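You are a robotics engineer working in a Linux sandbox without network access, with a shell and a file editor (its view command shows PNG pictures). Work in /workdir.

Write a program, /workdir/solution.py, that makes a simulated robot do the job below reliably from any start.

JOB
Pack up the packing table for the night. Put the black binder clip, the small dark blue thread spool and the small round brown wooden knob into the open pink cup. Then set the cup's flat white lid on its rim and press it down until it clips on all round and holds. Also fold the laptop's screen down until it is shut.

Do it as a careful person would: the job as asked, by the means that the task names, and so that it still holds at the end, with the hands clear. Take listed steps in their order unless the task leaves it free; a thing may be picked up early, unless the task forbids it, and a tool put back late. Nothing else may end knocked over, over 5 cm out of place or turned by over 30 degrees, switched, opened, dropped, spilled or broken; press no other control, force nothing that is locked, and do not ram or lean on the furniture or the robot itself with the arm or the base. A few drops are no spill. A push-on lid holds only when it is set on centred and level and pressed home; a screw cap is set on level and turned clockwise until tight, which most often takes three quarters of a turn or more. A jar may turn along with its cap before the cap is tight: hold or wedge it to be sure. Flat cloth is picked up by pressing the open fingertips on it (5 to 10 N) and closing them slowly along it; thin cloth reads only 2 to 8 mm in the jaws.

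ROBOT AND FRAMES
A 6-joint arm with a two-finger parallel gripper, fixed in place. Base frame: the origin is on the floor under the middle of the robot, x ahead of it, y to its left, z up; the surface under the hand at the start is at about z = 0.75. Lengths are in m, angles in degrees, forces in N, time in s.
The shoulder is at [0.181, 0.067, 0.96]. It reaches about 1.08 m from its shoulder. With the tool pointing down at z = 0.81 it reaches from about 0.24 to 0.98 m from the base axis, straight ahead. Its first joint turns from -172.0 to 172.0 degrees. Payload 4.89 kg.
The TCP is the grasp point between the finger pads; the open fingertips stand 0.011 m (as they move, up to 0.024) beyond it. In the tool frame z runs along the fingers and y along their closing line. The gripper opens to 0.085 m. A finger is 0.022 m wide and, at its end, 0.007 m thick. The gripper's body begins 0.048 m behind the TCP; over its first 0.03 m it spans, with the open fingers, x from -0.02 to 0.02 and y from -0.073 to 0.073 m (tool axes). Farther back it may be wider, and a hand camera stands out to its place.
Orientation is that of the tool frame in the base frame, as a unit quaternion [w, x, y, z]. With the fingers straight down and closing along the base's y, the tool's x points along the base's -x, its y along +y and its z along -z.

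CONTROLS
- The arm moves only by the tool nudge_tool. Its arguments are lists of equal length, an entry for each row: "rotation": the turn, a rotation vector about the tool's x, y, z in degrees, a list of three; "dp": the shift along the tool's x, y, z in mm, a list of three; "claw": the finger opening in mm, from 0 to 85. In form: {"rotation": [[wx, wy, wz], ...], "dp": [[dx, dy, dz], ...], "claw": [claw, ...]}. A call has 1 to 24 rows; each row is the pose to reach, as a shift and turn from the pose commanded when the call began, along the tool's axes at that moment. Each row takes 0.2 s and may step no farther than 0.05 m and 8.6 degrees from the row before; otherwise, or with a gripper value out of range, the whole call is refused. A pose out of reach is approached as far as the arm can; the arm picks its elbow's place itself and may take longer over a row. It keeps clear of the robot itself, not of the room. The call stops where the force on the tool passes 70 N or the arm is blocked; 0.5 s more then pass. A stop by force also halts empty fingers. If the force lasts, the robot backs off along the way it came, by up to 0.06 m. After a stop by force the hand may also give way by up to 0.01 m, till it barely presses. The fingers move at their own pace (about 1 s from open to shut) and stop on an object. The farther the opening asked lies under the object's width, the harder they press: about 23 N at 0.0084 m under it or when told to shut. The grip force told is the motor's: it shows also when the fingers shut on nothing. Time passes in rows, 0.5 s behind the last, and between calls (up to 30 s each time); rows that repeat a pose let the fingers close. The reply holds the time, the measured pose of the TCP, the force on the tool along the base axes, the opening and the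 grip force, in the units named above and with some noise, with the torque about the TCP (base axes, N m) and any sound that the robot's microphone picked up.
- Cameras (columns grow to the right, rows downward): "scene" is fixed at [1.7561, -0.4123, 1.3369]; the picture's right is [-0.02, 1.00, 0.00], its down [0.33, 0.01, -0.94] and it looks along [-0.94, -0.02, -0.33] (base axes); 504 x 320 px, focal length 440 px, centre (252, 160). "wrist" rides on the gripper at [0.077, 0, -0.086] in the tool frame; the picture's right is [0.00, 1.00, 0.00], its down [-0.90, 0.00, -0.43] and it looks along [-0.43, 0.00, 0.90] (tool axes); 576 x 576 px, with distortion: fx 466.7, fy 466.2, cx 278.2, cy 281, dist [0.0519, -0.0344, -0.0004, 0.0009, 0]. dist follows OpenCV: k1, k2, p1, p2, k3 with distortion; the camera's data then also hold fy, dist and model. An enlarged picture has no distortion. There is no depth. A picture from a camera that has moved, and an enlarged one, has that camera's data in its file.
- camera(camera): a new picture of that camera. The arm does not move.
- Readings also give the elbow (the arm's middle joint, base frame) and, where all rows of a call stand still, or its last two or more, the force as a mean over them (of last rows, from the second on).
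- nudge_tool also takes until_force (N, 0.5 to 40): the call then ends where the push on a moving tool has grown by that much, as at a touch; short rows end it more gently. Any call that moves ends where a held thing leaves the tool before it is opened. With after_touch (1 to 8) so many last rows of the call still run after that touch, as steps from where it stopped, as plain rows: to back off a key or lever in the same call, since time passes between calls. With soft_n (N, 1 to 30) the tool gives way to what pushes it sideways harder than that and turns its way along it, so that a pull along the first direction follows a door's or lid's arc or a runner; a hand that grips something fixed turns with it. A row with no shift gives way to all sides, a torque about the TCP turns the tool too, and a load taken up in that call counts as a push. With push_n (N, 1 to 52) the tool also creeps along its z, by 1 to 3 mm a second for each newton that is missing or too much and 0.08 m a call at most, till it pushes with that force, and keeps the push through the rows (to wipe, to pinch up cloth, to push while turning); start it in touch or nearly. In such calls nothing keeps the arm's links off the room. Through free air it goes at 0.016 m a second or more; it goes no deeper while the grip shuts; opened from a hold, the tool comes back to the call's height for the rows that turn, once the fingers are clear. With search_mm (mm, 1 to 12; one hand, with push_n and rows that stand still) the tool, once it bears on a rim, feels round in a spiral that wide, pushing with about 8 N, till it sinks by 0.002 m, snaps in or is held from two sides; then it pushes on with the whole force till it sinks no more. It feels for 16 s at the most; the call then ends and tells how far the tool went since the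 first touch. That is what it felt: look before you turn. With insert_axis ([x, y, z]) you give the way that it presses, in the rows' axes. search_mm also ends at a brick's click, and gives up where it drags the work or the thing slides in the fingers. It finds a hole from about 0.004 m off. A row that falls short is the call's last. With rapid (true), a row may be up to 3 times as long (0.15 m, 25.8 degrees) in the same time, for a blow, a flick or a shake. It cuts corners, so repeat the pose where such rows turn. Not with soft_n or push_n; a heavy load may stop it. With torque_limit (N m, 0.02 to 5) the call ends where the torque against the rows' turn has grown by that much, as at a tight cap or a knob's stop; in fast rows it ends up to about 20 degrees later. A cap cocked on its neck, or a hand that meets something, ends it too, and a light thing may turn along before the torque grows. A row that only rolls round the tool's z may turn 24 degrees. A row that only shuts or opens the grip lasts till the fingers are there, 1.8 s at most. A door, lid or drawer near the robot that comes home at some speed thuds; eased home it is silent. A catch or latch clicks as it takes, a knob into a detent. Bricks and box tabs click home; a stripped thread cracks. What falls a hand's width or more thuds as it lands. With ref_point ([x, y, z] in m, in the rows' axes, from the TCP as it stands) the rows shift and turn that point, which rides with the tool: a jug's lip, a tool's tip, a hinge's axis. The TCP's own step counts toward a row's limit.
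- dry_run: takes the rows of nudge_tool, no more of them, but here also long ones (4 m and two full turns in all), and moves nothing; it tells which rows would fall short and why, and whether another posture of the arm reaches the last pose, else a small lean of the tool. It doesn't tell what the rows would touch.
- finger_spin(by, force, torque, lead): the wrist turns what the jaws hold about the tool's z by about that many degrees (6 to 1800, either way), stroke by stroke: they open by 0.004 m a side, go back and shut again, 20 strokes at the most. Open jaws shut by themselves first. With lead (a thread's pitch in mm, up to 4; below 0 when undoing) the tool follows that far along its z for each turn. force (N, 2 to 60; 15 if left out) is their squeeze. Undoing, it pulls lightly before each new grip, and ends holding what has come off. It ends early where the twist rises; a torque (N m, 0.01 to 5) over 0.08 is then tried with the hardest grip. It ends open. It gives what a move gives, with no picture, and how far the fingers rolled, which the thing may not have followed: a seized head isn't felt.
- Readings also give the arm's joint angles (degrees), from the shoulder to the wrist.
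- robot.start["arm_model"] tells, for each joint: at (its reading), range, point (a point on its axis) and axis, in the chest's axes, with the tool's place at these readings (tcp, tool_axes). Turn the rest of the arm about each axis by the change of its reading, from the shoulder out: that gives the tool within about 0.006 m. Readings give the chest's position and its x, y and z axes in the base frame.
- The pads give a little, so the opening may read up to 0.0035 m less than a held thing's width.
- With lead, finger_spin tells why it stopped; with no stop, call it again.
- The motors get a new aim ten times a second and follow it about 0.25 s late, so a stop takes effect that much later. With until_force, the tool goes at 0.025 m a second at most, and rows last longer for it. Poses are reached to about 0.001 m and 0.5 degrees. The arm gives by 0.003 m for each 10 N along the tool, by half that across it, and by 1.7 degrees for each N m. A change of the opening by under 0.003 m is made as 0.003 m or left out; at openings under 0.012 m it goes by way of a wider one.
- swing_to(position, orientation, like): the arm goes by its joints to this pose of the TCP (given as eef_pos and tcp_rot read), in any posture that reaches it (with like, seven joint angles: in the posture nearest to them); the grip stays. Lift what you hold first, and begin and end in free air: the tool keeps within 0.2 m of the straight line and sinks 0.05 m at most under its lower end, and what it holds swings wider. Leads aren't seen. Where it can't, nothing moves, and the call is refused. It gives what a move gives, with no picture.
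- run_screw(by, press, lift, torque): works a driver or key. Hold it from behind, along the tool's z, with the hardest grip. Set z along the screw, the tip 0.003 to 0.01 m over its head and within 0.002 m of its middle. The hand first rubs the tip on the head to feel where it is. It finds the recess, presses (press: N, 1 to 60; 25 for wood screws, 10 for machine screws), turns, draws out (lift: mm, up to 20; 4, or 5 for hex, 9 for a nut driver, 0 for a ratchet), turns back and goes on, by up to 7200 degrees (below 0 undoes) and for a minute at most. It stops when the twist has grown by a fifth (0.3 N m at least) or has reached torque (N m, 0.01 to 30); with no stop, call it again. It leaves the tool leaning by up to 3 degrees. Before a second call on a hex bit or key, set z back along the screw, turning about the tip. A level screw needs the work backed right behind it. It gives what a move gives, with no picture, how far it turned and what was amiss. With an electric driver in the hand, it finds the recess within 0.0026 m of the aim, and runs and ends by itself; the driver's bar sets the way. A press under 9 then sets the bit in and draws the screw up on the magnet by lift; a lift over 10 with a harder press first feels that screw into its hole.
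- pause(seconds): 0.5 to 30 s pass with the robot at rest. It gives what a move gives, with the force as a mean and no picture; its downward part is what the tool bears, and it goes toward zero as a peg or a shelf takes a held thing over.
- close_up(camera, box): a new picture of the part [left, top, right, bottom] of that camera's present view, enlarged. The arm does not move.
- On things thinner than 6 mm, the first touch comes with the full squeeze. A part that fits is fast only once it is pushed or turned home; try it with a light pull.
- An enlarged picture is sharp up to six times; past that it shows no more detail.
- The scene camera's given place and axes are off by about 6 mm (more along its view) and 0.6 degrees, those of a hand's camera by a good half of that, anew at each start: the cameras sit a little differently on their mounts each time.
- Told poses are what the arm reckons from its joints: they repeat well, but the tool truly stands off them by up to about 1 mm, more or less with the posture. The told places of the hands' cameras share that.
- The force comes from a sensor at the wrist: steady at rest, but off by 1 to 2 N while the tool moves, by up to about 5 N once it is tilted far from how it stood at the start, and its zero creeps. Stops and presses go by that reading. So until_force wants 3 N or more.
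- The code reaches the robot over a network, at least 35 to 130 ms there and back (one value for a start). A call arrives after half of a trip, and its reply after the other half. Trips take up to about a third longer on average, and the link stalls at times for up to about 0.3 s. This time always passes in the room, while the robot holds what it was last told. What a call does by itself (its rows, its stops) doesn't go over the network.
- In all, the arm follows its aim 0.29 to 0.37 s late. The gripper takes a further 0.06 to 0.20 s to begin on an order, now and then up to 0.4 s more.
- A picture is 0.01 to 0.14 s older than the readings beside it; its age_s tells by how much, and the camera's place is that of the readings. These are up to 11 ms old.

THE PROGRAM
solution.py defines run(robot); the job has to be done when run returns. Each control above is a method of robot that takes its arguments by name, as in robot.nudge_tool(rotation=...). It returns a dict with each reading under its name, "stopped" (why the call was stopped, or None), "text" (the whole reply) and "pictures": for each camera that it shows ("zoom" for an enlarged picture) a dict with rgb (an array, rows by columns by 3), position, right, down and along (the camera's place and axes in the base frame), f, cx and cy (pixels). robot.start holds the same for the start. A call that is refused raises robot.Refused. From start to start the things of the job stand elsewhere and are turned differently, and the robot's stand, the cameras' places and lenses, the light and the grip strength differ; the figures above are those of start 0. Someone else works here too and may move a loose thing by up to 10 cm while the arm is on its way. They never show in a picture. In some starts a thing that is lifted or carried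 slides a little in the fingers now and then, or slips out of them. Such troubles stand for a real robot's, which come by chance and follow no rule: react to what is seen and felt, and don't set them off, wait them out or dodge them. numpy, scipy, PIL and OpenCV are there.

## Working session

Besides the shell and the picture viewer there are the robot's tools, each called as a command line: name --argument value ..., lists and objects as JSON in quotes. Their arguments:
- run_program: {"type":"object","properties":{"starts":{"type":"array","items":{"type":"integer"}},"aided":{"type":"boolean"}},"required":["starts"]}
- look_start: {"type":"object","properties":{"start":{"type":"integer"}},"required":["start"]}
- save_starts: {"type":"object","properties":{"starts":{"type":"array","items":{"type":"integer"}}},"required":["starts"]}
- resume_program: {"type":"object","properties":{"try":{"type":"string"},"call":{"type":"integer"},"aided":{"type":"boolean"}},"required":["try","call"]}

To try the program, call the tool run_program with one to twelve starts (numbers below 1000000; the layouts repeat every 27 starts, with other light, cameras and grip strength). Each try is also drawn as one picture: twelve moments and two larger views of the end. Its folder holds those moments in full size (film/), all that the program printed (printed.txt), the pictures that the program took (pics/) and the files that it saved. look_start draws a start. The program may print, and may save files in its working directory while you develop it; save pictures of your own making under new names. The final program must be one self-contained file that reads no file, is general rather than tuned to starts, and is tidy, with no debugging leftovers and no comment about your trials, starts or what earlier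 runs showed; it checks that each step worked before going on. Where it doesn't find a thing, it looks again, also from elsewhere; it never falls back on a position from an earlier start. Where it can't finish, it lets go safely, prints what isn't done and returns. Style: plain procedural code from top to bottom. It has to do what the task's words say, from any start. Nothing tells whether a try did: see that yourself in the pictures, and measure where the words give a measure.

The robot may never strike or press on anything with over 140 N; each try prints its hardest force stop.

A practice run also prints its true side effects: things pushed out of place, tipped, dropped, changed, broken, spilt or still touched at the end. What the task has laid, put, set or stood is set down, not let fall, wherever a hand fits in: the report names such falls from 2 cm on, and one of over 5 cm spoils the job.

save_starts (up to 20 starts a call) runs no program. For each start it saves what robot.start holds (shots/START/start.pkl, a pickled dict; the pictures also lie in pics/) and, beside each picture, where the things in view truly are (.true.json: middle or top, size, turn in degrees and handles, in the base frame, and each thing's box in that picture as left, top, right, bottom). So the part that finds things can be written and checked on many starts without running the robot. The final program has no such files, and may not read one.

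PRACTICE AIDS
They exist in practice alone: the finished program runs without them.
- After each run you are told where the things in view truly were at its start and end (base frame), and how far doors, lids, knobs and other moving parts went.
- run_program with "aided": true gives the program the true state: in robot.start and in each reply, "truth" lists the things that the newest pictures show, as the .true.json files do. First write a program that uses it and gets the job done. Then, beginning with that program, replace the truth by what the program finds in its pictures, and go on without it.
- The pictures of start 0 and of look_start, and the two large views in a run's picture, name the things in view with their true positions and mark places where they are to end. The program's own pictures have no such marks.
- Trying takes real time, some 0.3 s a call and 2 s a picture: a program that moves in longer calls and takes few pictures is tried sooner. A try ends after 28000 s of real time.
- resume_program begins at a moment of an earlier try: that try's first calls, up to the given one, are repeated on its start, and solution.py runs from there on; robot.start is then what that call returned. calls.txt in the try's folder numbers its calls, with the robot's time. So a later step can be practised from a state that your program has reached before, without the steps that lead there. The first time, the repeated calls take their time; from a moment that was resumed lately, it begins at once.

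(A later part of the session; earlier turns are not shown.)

View /tmp/m.png

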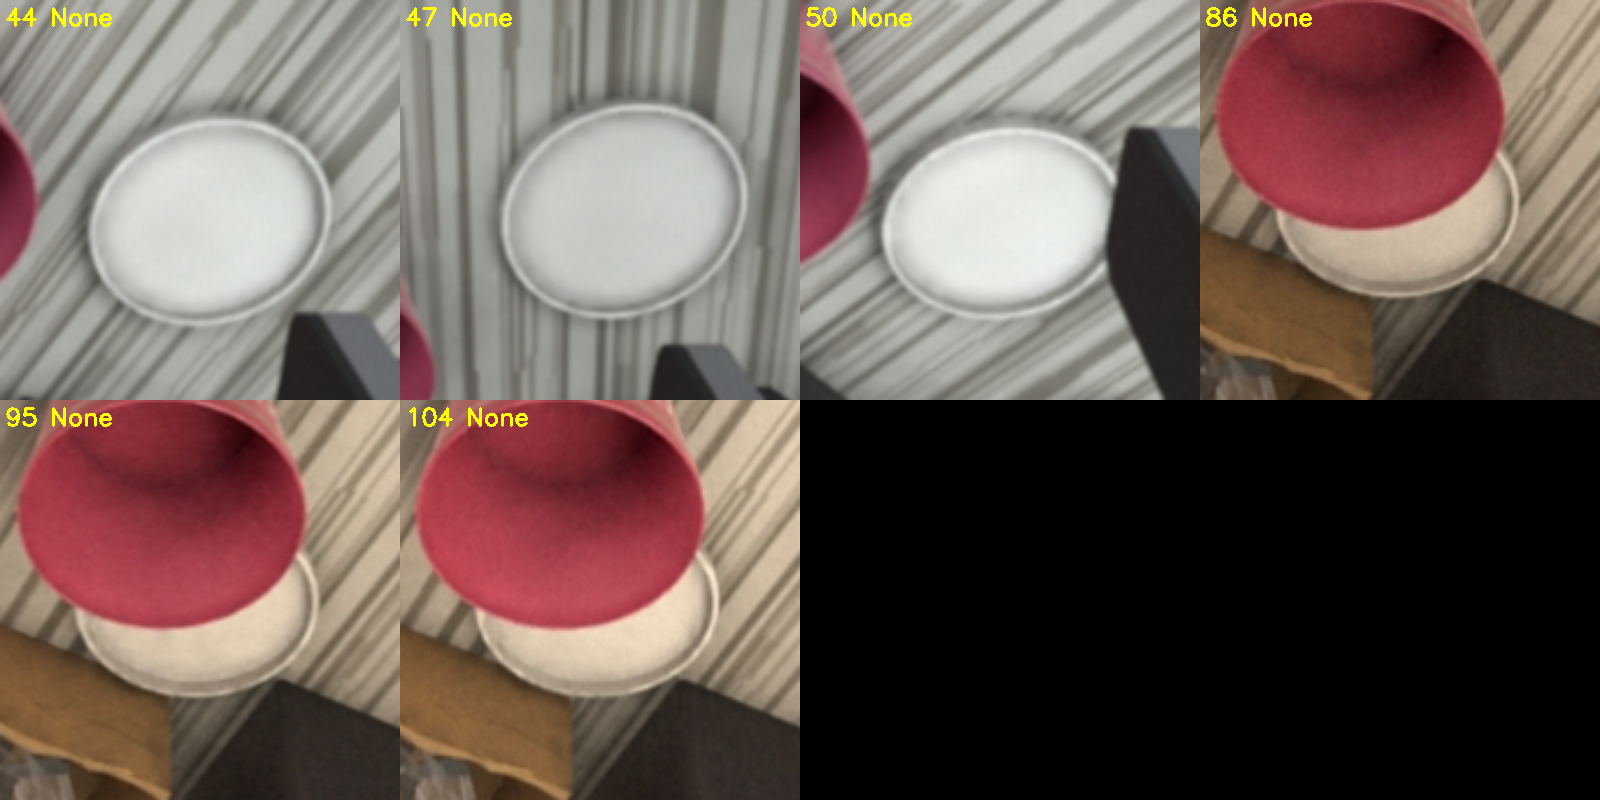

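```bash
cd /workdir && wc -l src/*.py && cat src/a_head.py src/b_cam.py
```

```text
  100 src/a_head.py
  125 src/b_cam.py
  384 src/c_find.py
  279 src/d_move.py
  171 src/e_items.py
  265 src/f_lid.py
   93 src/g_laptop.py
   32 src/z_run.py
 1449 total
"""Pack the table: clip, spool and knob into the cup, lid on, laptop shut."""
from itertools import product

import cv2
import numpy as np
from scipy.optimize import differential_evolution, least_squares
from scipy.spatial.transform import Rotation

# Sizes of the things, in metres.
TABLE_Z = 0.75
CUP_R, FOOT_R, RIM_Z = 0.045, 0.0372, 0.819
LID_R, LID_H, LID_FACET = 0.049, 0.0094, 22.5
LAPTOP_W, LAPTOP_D, DECK_Z, HINGE_Z = 0.32, 0.22, 0.764, 0.767
RADIUS = {'clip': 0.018, 'spool': 0.0135, 'knob': 0.014, 'cup': CUP_R, 'lid': LID_R}
HEIGHT = {'clip': 0.017, 'spool': 0.030, 'knob': 0.024, 'cup': RIM_Z - TABLE_Z, 'lid': LID_H}
MIDDLE = {'clip': 0.011, 'spool': 0.016, 'knob': 0.014, 'cup': HEIGHT['cup']}
CLIP_PROFILE = ((-0.010, 0.0), (-0.008, 0.016), (0.005, 0.0125), (0.010, 0.002))
UP = np.array([0.0, 0.0, 1.0])

# Where the arm's first two joints meet.
SHOULDER = np.array([0.06, 0.0, 0.96])

# Poses to look over the table from: x, y, z, yaw, lean.
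STATIONS = ((0.42, 0.0, 1.2, 0, -12), (0.36, -0.33, 1.2, 0, -8), (0.62, -0.42, 1.2, 0, -20),
            (0.38, -0.66, 1.2, -15, -8), (0.38, -0.66, 1.2, -80, 0),
            (0.40, -0.64, 1.06, -130, -10), (0.40, -0.64, 1.06, -60, -10), (0.40, -0.64, 1.06, 20, -10))
MORE_STATIONS = ((0.45, 0.15, 1.12, -90, 0), (0.45, -0.15, 1.12, 70, 0), (0.36, -0.1, 1.08, -20, 0),
                 (0.36, -0.42, 1.02, 0, 15), (0.34, -0.8, 1.1, -45, 0), (0.52, -0.7, 1.12, -70, 0))
MAP_LOW, MAP_HIGH, MAP_CELL = (0.1, -1.2), (1.0, 0.45), 0.005

# The least score of a sighting that is believed.
SURE = {'clip': 0.76, 'spool': 0.65, 'knob': 0.68, 'cup': 0.5, 'lid': 0.55}

# For the small things: the jaws' opening, the distance to look from, the fingertips' height
# over the table, and the spots to try in the cup, ahead of its axis (the clip's: towards its handles).
OPENING, HOVER = 0.058, 0.11
GRIP_HEIGHT = {'clip': 0.006, 'spool': 0.014, 'knob': 0.010}
CUP_SPOTS = {'clip': (-0.008, -0.016, 0.004), 'spool': (0.013, -0.013, 0.0), 'knob': (-0.013, 0.013, 0.0)}

# The hand on the lid: its lean, how high on the skirt its corners bite, how far ahead the lid's middle lies.
LID_LEAN, LID_PINCH, LID_AHEAD = 8, 0.006, 0.0355

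# The hand on the laptop's screen: the fingertips' distance from the hinge, and their twist.
PINCH_RADIUS, PINCH_TWIST = 0.158, 12

# The robot, its latest readings and what is known of the table.
S = {}


def heading(yaw):
    return np.array([np.cos(np.radians(yaw)), np.sin(np.radians(yaw)), 0.0])


def bearing(vector):
    return np.degrees(np.arctan2(vector[1], vector[0]))


def at_height(point, z):
    return np.array([point[0], point[1], z])


def apart(a, b):
    return np.hypot(a[0] - b[0], a[1] - b[1])


def circle(count):
    angles = 2 * np.pi * np.arange(count) / count
    return np.column_stack([np.cos(angles), np.sin(angles), np.zeros(count)])


def tip_length(width):
    """How far the fingertips stand beyond the TCP at this opening."""
    return np.sqrt(0.0575 ** 2 - (0.037 - (0.0853 - width) / 2) ** 2) - 0.033


def tool_axes(yaw, lean=0.0, roll=0.0):
    """Fingers down and leaning towards the heading yaw; the camera is on the opposite side."""
    return Rotation.from_euler('ZYX', [yaw, -lean, roll], degrees=True).as_matrix() @ np.diag([-1.0, 1.0, -1.0])


def angles_of(tool):
    """The tool's yaw, lean and roll, with the yaw in the range that the wrist turns through."""
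    yaw, pitch, roll = Rotation.from_matrix(tool @ np.diag([-1.0, 1.0, -1.0])).as_euler('ZYX', degrees=True)
    return np.array([(yaw + 225) % 360 - 225, -pitch, roll])


def yaws_along(line):
    """The yaws in the wrist's range that lie along this heading, either way."""
    return np.arange((line + 165) % 180 - 165, 76, 180)


def ahead_of(tool):
    """The level direction in which the tool leans, away from its camera."""
    return heading(bearing(-tool[:, 0]))


def lean_of(tool):
    return np.degrees(np.arcsin(abs(tool[2, 0])))


# ---------------------------------------------------------------- pictures

def tones(rgb):
    """Log brightness, red over green and green over blue, against the table's white."""
    logs = np.log(cv2.GaussianBlur(rgb.astype(np.float32), (0, 0), 0.8) + 6)
    bright = logs.mean(axis=2)
    sound = rgb.max(axis=2) < 245
    white = np.median(logs[sound & (bright >= np.percentile(bright[sound], 65))], axis=0)
    cast = S.setdefault('cast', white - white.mean())
    logs = logs - cast - white.mean()
    return logs.mean(axis=2), logs[..., 0] - logs[..., 1], logs[..., 1] - logs[..., 2]


def mounted(view, mount):
    """The view with the camera's corrections applied: turn and shift on its mount, tilt to the table."""
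    axes = view['told_axes']
    tilt = Rotation.from_rotvec([mount[6], mount[7], 0]).as_matrix()
    return dict(view, axes=tilt @ axes @ Rotation.from_rotvec(mount[:3]).as_matrix(),
                eye=view['told_eye'] + axes @ mount[3:6])


def make_view(picture, tcp, tool, width):
    axes = np.column_stack([picture['right'], picture['down'], picture['along']])
    view = {'told_axes': Rotation.from_matrix(axes).as_matrix(),
            'told_eye': tcp + tool @ S['camera_place'],
            'lens': np.array([[picture['f'], 0, picture['cx']],
                              [0, picture['fy'], picture['cy']], [0, 0, 1]]),
            'dist': np.array(picture['dist'], float)}
    view['bright'], view['red'], view['yellow'] = tones(picture['rgb'])
    view = mounted(view, S['mount'])
    view['open'] = np.ones(view['bright'].shape, np.uint8)
    half, tip = width / 2, tip_length(width) + 0.005
    for side in (-1, 1):
        finger = [(sign * x, side * y, z) for sign in (-1, 1) for x, y, z in (
            (0.014, half - 0.003, tip), (0.014, half + 0.018, tip), (0.02, 0.078, -0.03),
            (0.014, half - 0.003, -0.025), (0.02, 0.0, -0.06), (0.02, 0.078, -0.06))]
        outline = cv2.convexHull(project(view, tcp + finger @ tool.T).astype(np.int32))
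        cv2.fillConvexPoly(view['open'], outline, 0)
    if width < OPENING - 0.003:
        load = list(product((-0.016, 0.016), (-half, half), (-0.03, tip + 0.008)))
        cv2.fillConvexPoly(view['open'], cv2.convexHull(project(view, tcp + load @ tool.T).astype(np.int32)), 0)
    return view


def project(view, points):
    local = (np.asarray(points, float) - view['eye']) @ view['axes']
    x, y = np.moveaxis(np.clip(local[..., :2] / np.maximum(local[..., 2:], 1e-3), -1.2, 1.2), -1, 0)
    k1, k2, p1, p2, k3 = view['dist']
    r2 = x * x + y * y
    gain = 1 + r2 * (k1 + r2 * (k2 + r2 * k3))
    bent = np.stack([x * gain + 2 * p1 * x * y + p2 * (r2 + 2 * x * x),
                     y * gain + 2 * p2 * x * y + p1 * (r2 + 2 * y * y)], axis=-1)
    return bent * np.diag(view['lens'])[:2] + view['lens'][:2, 2]


def on_plane(view, pixels, z):
    flat = cv2.undistortPoints(np.asarray(pixels, float).reshape(-1, 1, 2), view['lens'], view['dist'])
    rays = np.column_stack([flat[:, 0], np.ones(len(flat))]) @ view['axes'].T
    return view['eye'] + rays * (z - view['eye'][2]) / np.minimum(rays[:, 2:], -0.05)


def sample(image, pixels):
    """The image's values at an array of pixels; 0 outside it."""
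    grid = np.asarray(pixels, np.float32).reshape(len(pixels), -1, 2)
    return cv2.remap(image, grid, None, cv2.INTER_LINEAR).reshape(np.shape(pixels)[:-1])


def plan_grid(low, high, cell, z):
    x, y = np.meshgrid(np.arange(low[0], high[0], cell), np.arange(low[1], high[1], cell), indexing='ij')
    return np.dstack([x, y, np.full_like(x, z)])


def table_like(view):
    return (view['bright'] > -1.15) & (np.abs(view['red']) < 0.12) & (np.abs(view['yellow']) < 0.16)


def grain_matches(views):
    """Pixels at which pairs of views show the same spot of the table's grain."""
    middle = np.median([on_plane(view, view['lens'][:2, 2], TABLE_Z)[0] for view in views], axis=0)
    grid = plan_grid(middle - 0.3, middle + 0.3, 0.001, TABLE_Z)
    grains, masks, pairs = [], [], []
    for view in views:
        pixels = project(view, grid)
        plan = sample(view['bright'], pixels)
        grains.append(cv2.GaussianBlur(plan, (0, 0), 0.8) - cv2.GaussianBlur(plan, (0, 0), 4))
        mask = cv2.erode(sample(view['open'] & table_like(view), pixels), np.ones((25, 25), np.uint8))
        masks.append(np.pad(mask[27:-27, 27:-27], 27))
    for i in range(len(views)):
        for j in range(i):
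            corners = cv2.goodFeaturesToTrack(grains[i], 80, 0.002, 12, mask=masks[i] & masks[j], blockSize=9)
            first, second = [], []
            for col, row in [] if corners is None else corners[:, 0].astype(int):
                fit = cv2.matchTemplate(grains[j][row - 26:row + 27, col - 26:col + 27],
                                        grains[i][row - 12:row + 13, col - 12:col + 13], cv2.TM_CCOEFF_NORMED)
                a, b = np.unravel_index(fit.argmax(), fit.shape)
                if fit[a, b] < 0.85 or min(a, b) < 1 or max(a, b) > 27:
                    continue
                peak = fit[a - 1:a + 2, b - 1:b + 2]
                slope = np.array([peak[2, 1] - peak[0, 1], peak[1, 2] - peak[1, 0]]) / 2
                cross = (peak[2, 2] + peak[0, 0] - peak[2, 0] - peak[0, 2]) / 4
                curve = np.array([[peak[:, 1] @ [1, -2, 1], cross], [cross, peak[1] @ [1, -2, 1]]])
                if np.linalg.eigvalsh(curve).max() < -0.006:
                    shift = np.array([a, b]) - 14 - np.linalg.solve(curve, slope)
                    first.append(grid[row, col])
                    second.append(grid[row, col] + 0.001 * at_height(shift, 0))
            if first:
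                pairs.append((i, j, project(views[i], first), project(views[j], second)))
    return pairs


def calibrate(views):
    """Find how the camera truly sits: the grain has to lie alike in all views."""
    pairs = grain_matches(views)

    def misfit(mount):
        seen = [mounted(view, mount) for view in views]
        gaps = [1000 * (on_plane(seen[i], a, TABLE_Z) - on_plane(seen[j], b, TABLE_Z))[:, :2].ravel()
                for i, j, a, b in pairs]
        return np.concatenate(gaps + [mount[:6] / 0.02, mount[6:] / 0.002])

    for scale in (2.0, 0.4):
        S['mount'] = least_squares(misfit, S['mount'], loss='cauchy', f_scale=scale, x_scale=0.003).x
    return np.sum(np.abs(misfit(S['mount'])) < 0.5) > 200
```

```bash
cd /workdir && cat src/c_find.py
```

```text
# ------------------------------------------------------- finding the things

def colour_mask(view, name):
    bright, red, yellow = view['bright'], view['red'], view['yellow']
    if name == 'cup':
        mask = (red > 0.5) & (yellow < -0.1)
    elif name == 'knob':
        mask = (red > 0.15) & (red < 0.38) & (yellow > 0.08) & (yellow < 1.3 * red) & (bright > -1.5)
    elif name == 'spool':
        mask = (yellow < -0.085) & (red < 0.05) & (bright < -0.4)
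    else:
        small = cv2.resize(np.clip(128 + 60 * bright, 0, 255).astype(np.uint8), None, fx=0.25, fy=0.25)
        around = (cv2.resize(cv2.medianBlur(small, 45), bright.shape[::-1]) - 128.0) / 60
        mask = (bright < np.minimum(around, 0.1) - 0.42) & (np.abs(red) < 0.1) & (np.abs(yellow) < 0.17)
        pixels = np.dstack(np.meshgrid(*map(np.arange, small.shape[::-1]))) * 4
        table = on_plane(view, pixels, TABLE_Z)[:, 0].reshape(small.shape) > S['front_edge'] + 0.004
        mask &= cv2.resize(table.astype(np.uint8), bright.shape[::-1]) > 0
    return mask & (view['open'] > 0)


def patch_size(view, points, name):
    """A patch's short and long side, seen square on, in diameters of the thing."""
    across = np.linalg.svd([points.mean(axis=0) - view['eye']])[2][1:]
    return np.sort(cv2.minAreaRect(np.float32(points @ across.T))[1]) / (2 * RADIUS[name])


def blobs(view, name):
    """The outlines of patches of the thing's colour and size, as points at the height of its middle."""
    z = TABLE_Z + MIDDLE[name]
    per_mm = 0.001 * view['lens'][0, 0] / (view['eye'][2] - z)
    brush = cv2.getStructuringElement(cv2.MORPH_ELLIPSE, (2 * int(2 * per_mm + 0.5) + 1,) * 2)
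    mask = colour_mask(view, name).astype(np.uint8)
    masks = [mask]
    if name == 'clip':
        # Glare on the clip's top leaves only a dark border.
        masks.append(cv2.morphologyEx(mask, cv2.MORPH_CLOSE, brush, iterations=4))
    found = []
    for outline in [outline for mask in masks for outline in cv2.findContours(
            cv2.morphologyEx(mask, cv2.MORPH_OPEN, brush), cv2.RETR_EXTERNAL, cv2.CHAIN_APPROX_NONE)[0]]:
        points = on_plane(view, outline, z)
        short, long = patch_size(view, points, name)
        new = all(apart(points.mean(axis=0), other.mean(axis=0)) > 0.004 for other in found)
        if new and short > (0.3 if name in ('clip', 'cup') else 0.55) and 0.6 < long < 2.1:
            found.append(points)
    return found


def patch_fit(view, points, name):
    """Score and middle of a coloured patch: it has the thing's width and nothing coloured borders on it."""
    pixels = project(view, points)
    middle = cv2.minAreaRect(np.float32(pixels))[0]
    around = middle + 1.3 * (pixels - middle)
    free = np.mean((sample(view['open'], around) > 0) & (np.abs(sample(view['red'], around)) < 0.1)
                   & (np.abs(sample(view['yellow'], around)) < 0.15))
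    short, long = patch_size(view, points, name)
    score = 1 - abs(short - 1) - max(long - 1.55, 0) - max(0.9 - free, 0)
    return score, on_plane(view, middle, points[0, 2])[0]


def table_share(view, centre):
    """How much of a ring round this place shows evenly lit table."""
    pixels = project(view, at_height(centre, TABLE_Z) + 0.036 * circle(36))
    pixels = pixels[sample(view['open'], pixels) > 0]
    if len(pixels) < 18:
        return 0.0
    bright = sample(view['bright'], pixels)
    table = (sample(table_like(view).astype(np.uint8), pixels) > 0) | (bright > 0)
    return np.mean(table & (bright > np.percentile(bright, 75) - 0.65))


def edge_fit(views, shape, guess, sway, reaches, channel='bright', sign=1):
    """Fit a model's outline to the edges in the views.

    shape(view, values) gives points of the outline and, for each, a point just outside it.
    The channel falls outward (sign 1), rises (-1) or does either (0).
    Returns the values and the share of the outline that fits.
    """
    values, share = np.array(guess, float), 0.0
    for reach in reaches:
        steps = np.arange(-reach - 1, reach + 1.1, 0.5)
        marks, total = [], 0
        for view in views:
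            points, outside = shape(view, values)
            pixels = project(view, points)
            normals = project(view, outside) - pixels
            along = np.roll(pixels, -1, axis=0) - np.roll(pixels, 1, axis=0)
            across = np.column_stack([along[:, 1], -along[:, 0]])
            normals = across * np.sign(np.sum(across * normals, axis=1, keepdims=True))
            normals /= np.linalg.norm(normals, axis=1, keepdims=True) + 1e-9
            lines = pixels[:, None] + steps[None, :, None] * normals[:, None]
            profile = sample(view[channel], lines)
            fall = profile[:, :-4] - profile[:, 4:]
            fall = sign * fall if sign else np.abs(fall)
            best = np.clip(fall.argmax(axis=1), 1, fall.shape[1] - 2)
            before, peak, after = (fall[np.arange(len(best)), best + k] for k in (-1, 0, 1))
            offset = steps[best + 2] + 0.25 * np.clip((after - before) / (2 * peak - before - after + 1e-9), -2, 2)
            seen = sample(view['open'], lines).min(axis=1) > 0
            good = seen & (peak > 0.025) & (peak >= np.maximum(before, after))
            marks.append((view, good, (pixels + offset[:, None] * normals)[good], normals[good]))
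            total += seen.sum()

        def misfit(trial):
            gaps = [np.sum((project(view, shape(view, trial)[0][good]) - edges) * normals, axis=1)
                    for view, good, edges, normals in marks]
            return np.concatenate(gaps + [(trial - guess) / sway])

        values = least_squares(misfit, values, loss='cauchy', f_scale=max(0.5, reach / 6), x_scale=sway).x
        share = np.sum(np.abs(misfit(values)[:-len(values)]) < 1.0) / max(total, 60)
    return values, share


def hull_marks(pixels, count):
    """Evenly spaced marks on the outline round these pixels, and the way outward at each."""
    corners = cv2.convexHull(np.float32(pixels))[:, 0]
    sides = np.roll(corners, -1, axis=0) - corners
    lengths = np.linalg.norm(sides, axis=1)
    ends = np.cumsum(lengths)
    stops = np.linspace(0, ends[-1], count, endpoint=False)
    side = np.searchsorted(ends, stops, side='right')
    along = sides[side] / lengths[side, None]
    return corners[side] + along * (stops - ends[side] + lengths[side])[:, None], along[:, ::-1] * [1, -1]


def cup_shape(view, centre):
    """The cup's outline: its foot where its wall faces the camera, its rim elsewhere."""
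    ring = circle(120)
    wall_shows = (ring - 0.12 * UP) @ (view['eye'] - centre) > CUP_R
    points = centre + np.where(wall_shows[:, None], FOOT_R * ring - HEIGHT['cup'] * UP, (CUP_R - 0.0003) * ring)
    return points, points + 0.002 * ring


def ring_search(view, channel, radius, grid, cell, most):
    """For each place on a plan grid, how well a disc that is high in the channel fits there."""
    pixels = project(view, grid)
    plan = np.where(sample(view['open'], pixels) > 0, sample(view[channel], pixels), np.nan)
    margin = int(radius / cell) + 5
    padded = np.pad(plan, margin, constant_values=np.nan)
    score = np.zeros(plan.shape)
    for way in circle(48)[:, :2]:
        inner, outer = (np.round(margin + way * (radius + d) / cell).astype(int) for d in (-0.0035, 0.003))
        fall = (padded[inner[0]:, inner[1]:][:plan.shape[0], :plan.shape[1]]
                - padded[outer[0]:, outer[1]:][:plan.shape[0], :plan.shape[1]])
        score += np.nan_to_num(np.clip(fall / most, -1, 1)) / 48
    return score


def cup_fit(view, centre, size):
    """Score and place of the cup within this distance of a guess: its outline has pink inside and none outside."""
    pink = ((view['red'] > 0.27) & (view['yellow'] < 0)).astype(np.float32)

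    def scores(centre, shifts):
        outline = cup_shape(view, centre)[0] + shifts[:, None]
        deep, inner, outer = (project(view, outline + d * circle(120)) for d in (-0.009, -0.003, 0.003))
        seen = sample(view['open'], inner) & sample(view['open'], outer)
        contrast = np.maximum(sample(pink, inner), 0.8 * sample(pink, deep)) - sample(pink, outer)
        return np.sum(seen * contrast, axis=1) / np.maximum(seen.sum(axis=1), 70)

    for reach, cell in ((size, 0.004), (0.008, 0.001)):
        shifts = plan_grid((-reach, -reach), (reach, reach), cell, 0).reshape(-1, 3)
        score = scores(centre, shifts)
        centre = centre + shifts[score > score.max() - 0.02].mean(axis=0)
    centre = edge_fit([view], cup_shape, centre, np.array([0.02, 0.02, 1e-5]), (6, 3), 'red')[0]
    return scores(centre, np.zeros((1, 3)))[0], centre


def cup_in(view):
    for points in sorted(blobs(view, 'cup'), key=len, reverse=True):
        sighting = cup_fit(view, points.mean(axis=0), 0.08)
        if sighting[0] > 0.4:
            return [sighting]
    return []


def white_disc(view, centre):
    inside = project(view, np.vstack([centre + r * circle(16) for r in (0.015, 0.035)]))
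    inside = sample(view['bright'], inside)[sample(view['open'], inside) > 0]
    return len(inside) > 12 and np.median(inside) > -0.3 and inside.std() < 0.12


def lid_axes(lid):
    """A lid's pose is the middle of its lower edge and its tilt about x and y."""
    return Rotation.from_rotvec([lid[3], lid[4], 0]).as_matrix()


def level(lid):
    return np.hypot(lid[3], lid[4]) < np.radians(1.5)


def lid_shape(view, lid):
    """The lid's outline: its lower edge where its wall faces the camera, its upper edge elsewhere."""
    axes = lid_axes(lid)
    ring = circle(120) @ axes.T
    wall_shows = ring @ (view['eye'] - lid[:3]) > LID_R
    points = lid[:3] + (LID_R - 0.00125) * ring + np.outer(~wall_shows, (LID_H - 0.0005) * axes[:, 2])
    return points, points + 0.002 * ring


def lid_in(view):
    z = TABLE_Z + LID_H - 0.0017
    middle = on_plane(view, view['lens'][:2, 2], z)[0]
    size = min(0.9 * (view['eye'][2] - z) + 0.03, 0.45)
    grid = plan_grid(middle - size, middle + size, 0.002, z)
    score = ring_search(view, 'bright', LID_R, grid, 0.002, 0.15)
    if score.max() < 0.55:
        return []
    guess = np.append(at_height(grid.reshape(-1, 3)[score.argmax()], TABLE_Z), [0, 0])
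    # From near by, its size in the picture tells its distance better than the table's height does.
    rise = 0.005 if np.linalg.norm(view['eye'] - guess[:3]) < 0.3 else 1e-5
    lid, share = edge_fit([view], lid_shape, guess, np.array([0.02, 0.02, rise, 1e-5, 1e-5]), (5, 2))
    return [(score.max(), lid[:3])] if share > 0.45 and white_disc(view, at_height(lid, z)) else []


def without_grain(view):
    return dict(view, bright=cv2.morphologyEx(view['bright'], cv2.MORPH_CLOSE, np.ones((7, 7))))


def lid_on_rim(view):
    """The pose of the lid if it lies on the cup, else None."""
    view = without_grain(view)
    cup = at_height(S['at']['cup'], RIM_Z)
    grid = plan_grid(cup - 0.11, cup + 0.11, 0.002, RIM_Z + 0.002)
    middle = grid.reshape(-1, 3)[ring_search(view, 'bright', LID_R, grid, 0.002, 0.15).argmax()]

    def contrast(lid):
        points, outside = lid_shape(view, lid)
        inner, outer = (sample(view['bright'], project(view, points + k * (outside - points))) for k in (-0.6, 0.6))
        return np.clip(inner - outer, -0.4, 0.4).mean()

    fits = [edge_fit([view], lid_shape, np.append(middle + shift, [0, 0]),
                     np.array([0.02, 0.02, 0.02, 0.3, 0.3]), (14, 7, 3, 2))
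            for shift in [-0.004 * UP, 0.004 * UP, *(0.005 * circle(4))]]
    lid, share = max(fits, key=lambda fit: contrast(fit[0]))
    borne = lid[2] > RIM_Z - 0.015 and (level(lid) or apart(lid, cup) < CUP_R)
    return lid if share > 0.4 and borne and white_disc(view, lid[:3] + 0.008 * UP) else None


def leaning_lid(views):
    """Where the lid's edge stands on the table if it leans against the cup, else None."""
    def contrast(view, corners):
        outline, out = hull_marks(project(view, corners), 48)
        inner, outer = sample(view['bright'], [outline - 3 * out, outline + 3 * out])
        return np.mean(sample(view['open'], outline) * np.where(inner > -0.6, np.clip((inner - outer) / 0.15, -1, 1), -1))

    views, best = [without_grain(view) for view in views], (0.5, None)
    for side, tilt, rest in product(range(0, 360, 4), np.radians(np.arange(42, 80, 3)), (0.033, 0.037, 0.041)):
        axes = Rotation.from_euler('ZY', [np.radians(side), tilt]).as_matrix()
        foot = S['at']['cup'] + (rest + HEIGHT['cup'] / np.tan(tilt)) * heading(side)
        edge = foot + (LID_R - 0.001) * (circle(24) - [1, 0, 0]) @ axes.T
        score = np.mean([contrast(view, np.vstack([edge, edge + LID_H * axes[:, 2]])) for view in views])
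        if score > best[0]:
            best = (score, foot + LID_H / 2 * heading(side))
    return best[1]


def cup_under(view, lid):
    """The place of the cup, from what shows of it beside the lid."""
    outline = cv2.convexHull(project(view, lid_shape(view, lid)[1]).astype(np.int32))
    beside = dict(view, open=cv2.fillConvexPoly(view['open'].copy(), outline, 0))
    score, centre = cup_fit(beside, at_height(S['at']['cup'], RIM_Z), 0.016)
    return at_height(centre, TABLE_Z) if score > 0.2 else S['at']['cup']


def cup_below(view):
    """Whether the cup's near wall shows where it should."""
    cup = S['at']['cup']
    ways = np.array([heading(bearing(view['eye'] - cup) + turn) for turn in range(-60, 61, 10)])
    wall = np.vstack([cup + (FOOT_R + 0.1 * z) * ways + z * UP for z in (0.005, 0.015, 0.025)])
    on, off = (np.mean(sample(view['red'], project(view, points)) > 0.25)
               for points in (wall, cup + (FOOT_R + 0.005) * ways))
    return on > 0.45 and off < 0.2


def clip_fit(view, middle):
    """Score, middle of the body and heading of the handles for a clip near this place."""
    body = np.array([(x, y, z) for x, z in CLIP_PROFILE for y in (-0.016, 0.016)])
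    wire = np.array([(x, side * (0.0052 + 0.035 * x), 0.002) for x in np.linspace(0.016, 0.035, 7) for side in (-1, 1)]
                    + [(0.0402, y, 0.002) for y in (-0.0025, -0.001, 0.001, 0.0025)])
    across = 0.0018 * np.where(wire[:, :1] < 0.04, [0, 1, 0], [1, 0, 0])
    shifts = plan_grid((-0.007, -0.007), (0.0071, 0.0071), 0.001, 0).reshape(-1, 3)
    base = at_height(middle, TABLE_Z)
    moves = (project(view, base + shifts) - project(view, base))[:, None]
    gap = 0.0016 * view['lens'][0, 0] / np.linalg.norm(view['eye'] - base)
    best = (-1.0, base, 0.0)
    for yaw in range(0, 360, 3):
        turn = Rotation.from_euler('z', yaw, degrees=True)
        left, on, right = (sample(view['bright'], project(view, base + turn.apply(wire + k * across)) + moves)
                           for k in (-1, 0, 1))
        ridge = np.maximum(np.minimum(on - left, on - right), np.minimum(left - on, right - on))
        # Glare can make the slope in front as light as the table: the outline is tried without it, too.
        for corners, worth in ((body, 1), (body[:-2], 0.9)):
            outline, out = hull_marks(project(view, base + turn.apply(corners)), 48)
            inner, outer = (sample(view['bright'], outline + moves + k * gap * out) for k in (-1, 1))
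            score = (worth * np.clip((outer - inner) / 0.5, -1, 1).mean(axis=1)
                     + 0.4 * np.clip(ridge / 0.12, 0, 1).mean(axis=1))
            if score.max() > best[0]:
                best = (score.max(), base + shifts[score.argmax()], yaw)
    return best


def spot(view, name):
    """The places where this view shows the named thing, best first, as (score, place[, heading])."""
    if name == 'cup':
        return cup_in(view)
    if name == 'lid':
        return lid_in(view)
    found = []
    for points in blobs(view, name):
        middle = points.mean(axis=0)
        alone, on_laptop = table_share(view, middle), laptop_gaps(np.linspace(middle, view['eye'], 80)).min() < 0.004
        if alone < 0.45 or on_laptop or middle[0] < S['front_edge'] - 0.008 or apart(middle, SHOULDER) > 1.15:
            continue
        inside = project(view, np.vstack([middle + r * circle(12) for r in (0.004, 0.008, 0.012)]))
        red, yellow = sample(view['red'], inside), sample(view['yellow'], inside)
        if name == 'clip' and np.mean(yellow < -0.17) < 0.1:
            score, place, yaw = clip_fit(view, middle)
            black = np.percentile(sample(view['bright'], inside), 30) < -1.4
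            tumbled = name in S['fallen'] and black and alone > 0.6 and gaps(place[None], RADIUS)[0] > 0.005
            found.append((score + 0.4 * tumbled, place, yaw))
        elif (name == 'spool' and np.median(yellow) < -0.16
              or name == 'knob' and np.median(red) > max(0.17, np.median(yellow) - 0.035)):
            found.append(patch_fit(view, points, name))
    return sorted(found, key=lambda sighting: -sighting[0])


def shows_in_cup(view, name):
    """Whether the named thing is seen inside the cup's rim."""
    rim = project(view, at_height(S['at']['cup'], RIM_Z) + (CUP_R - 0.004) * circle(32))
    inside = cv2.fillConvexPoly(np.zeros_like(view['open']), rim.astype(np.int32), 1)
    red, yellow = view['red'], view['yellow']
    mask = {'clip': (red < 0.33) & (np.abs(yellow) < 0.17),
            'spool': (red < 0.1) & (yellow < -0.18),
            'knob': (red > 0.12) & (red < 0.5) & (yellow > 0.05)}[name]
    patch = cv2.morphologyEx(inside & view['open'] & mask, cv2.MORPH_OPEN, np.ones((5, 5), np.uint8))
    return patch.sum() > 0.012 * inside.sum()


def screen_way(yaw, angle):
    """From the hinge towards the top edge of the screen."""
    return heading(yaw) * np.cos(np.radians(angle)) + UP * np.sin(np.radians(angle))


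def laptop_panels(laptop):
    """The corners of the keyboard and of the display; a laptop is (hinge x, hinge y, yaw, angle)."""
    side, face = heading(laptop[2] + 90), screen_way(laptop[2], laptop[3] - 90)
    return [root + np.array([a * way + b * side for a, b in ((near, -half), (far, -half), (far, half), (near, half))])
            for root, way, near, far, half in (
                (at_height(laptop, DECK_Z), heading(laptop[2]), 0.019, 0.1275, 0.144),
                (at_height(laptop, HINGE_Z) + 0.003 * face, screen_way(*laptop[2:]), 0.016, 0.2068, 0.1495))]


def laptop_shape(view, laptop):
    points, outside = [], []
    for corners in laptop_panels(laptop):
        for start, end in zip(corners, np.roll(corners, -1, axis=0)):
            points.append(np.linspace(start, end, 26)[1:-1])
            outside.append(points[-1] + 0.02 * ((start + end) / 2 - corners.mean(axis=0)))
    return np.vstack(points), np.vstack(outside)


def laptop_in(view):
    """The open laptop that this view shows from above its keys, or None."""
    bright = cv2.GaussianBlur(view['bright'], (0, 0), 2.5)
    grey = (np.abs(view['red']) < 0.15) & (np.abs(view['yellow']) < 0.25)
    worths = [(np.where(grey & shade, 1, -1) * view['open'])[::4, ::4]
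              for shade in ((bright < -0.58) & (bright > -1.6), bright < -1.4)]
    middle = on_plane(view, view['lens'][:2, 2], DECK_Z)[0]

    def mismatch(laptop):
        total = 0
        for worth, pixels in zip(worths, project(view, laptop_panels(laptop))):
            mask = cv2.fillConvexPoly(np.zeros(worth.shape, np.uint8), np.int32(pixels * 4), 1, shift=4)
            total -= worth[mask > 0].sum()
        return total

    bounds = [(middle[0] - 0.25, middle[0] + 0.25), (middle[1] - 0.25, middle[1] + 0.25), (-90, 90), (85, 140)]
    for seed in range(3):
        rough = differential_evolution(mismatch, bounds, strategy='rand1bin', popsize=12, tol=0.002,
                                       maxiter=150, seed=seed, polish=False).x
        laptop, share = edge_fit([view], laptop_shape, rough, np.array([0.02, 0.02, 5, 10]), (6, 3, 2), sign=-1)
        if share > 0.5:
            return laptop
    return None
```

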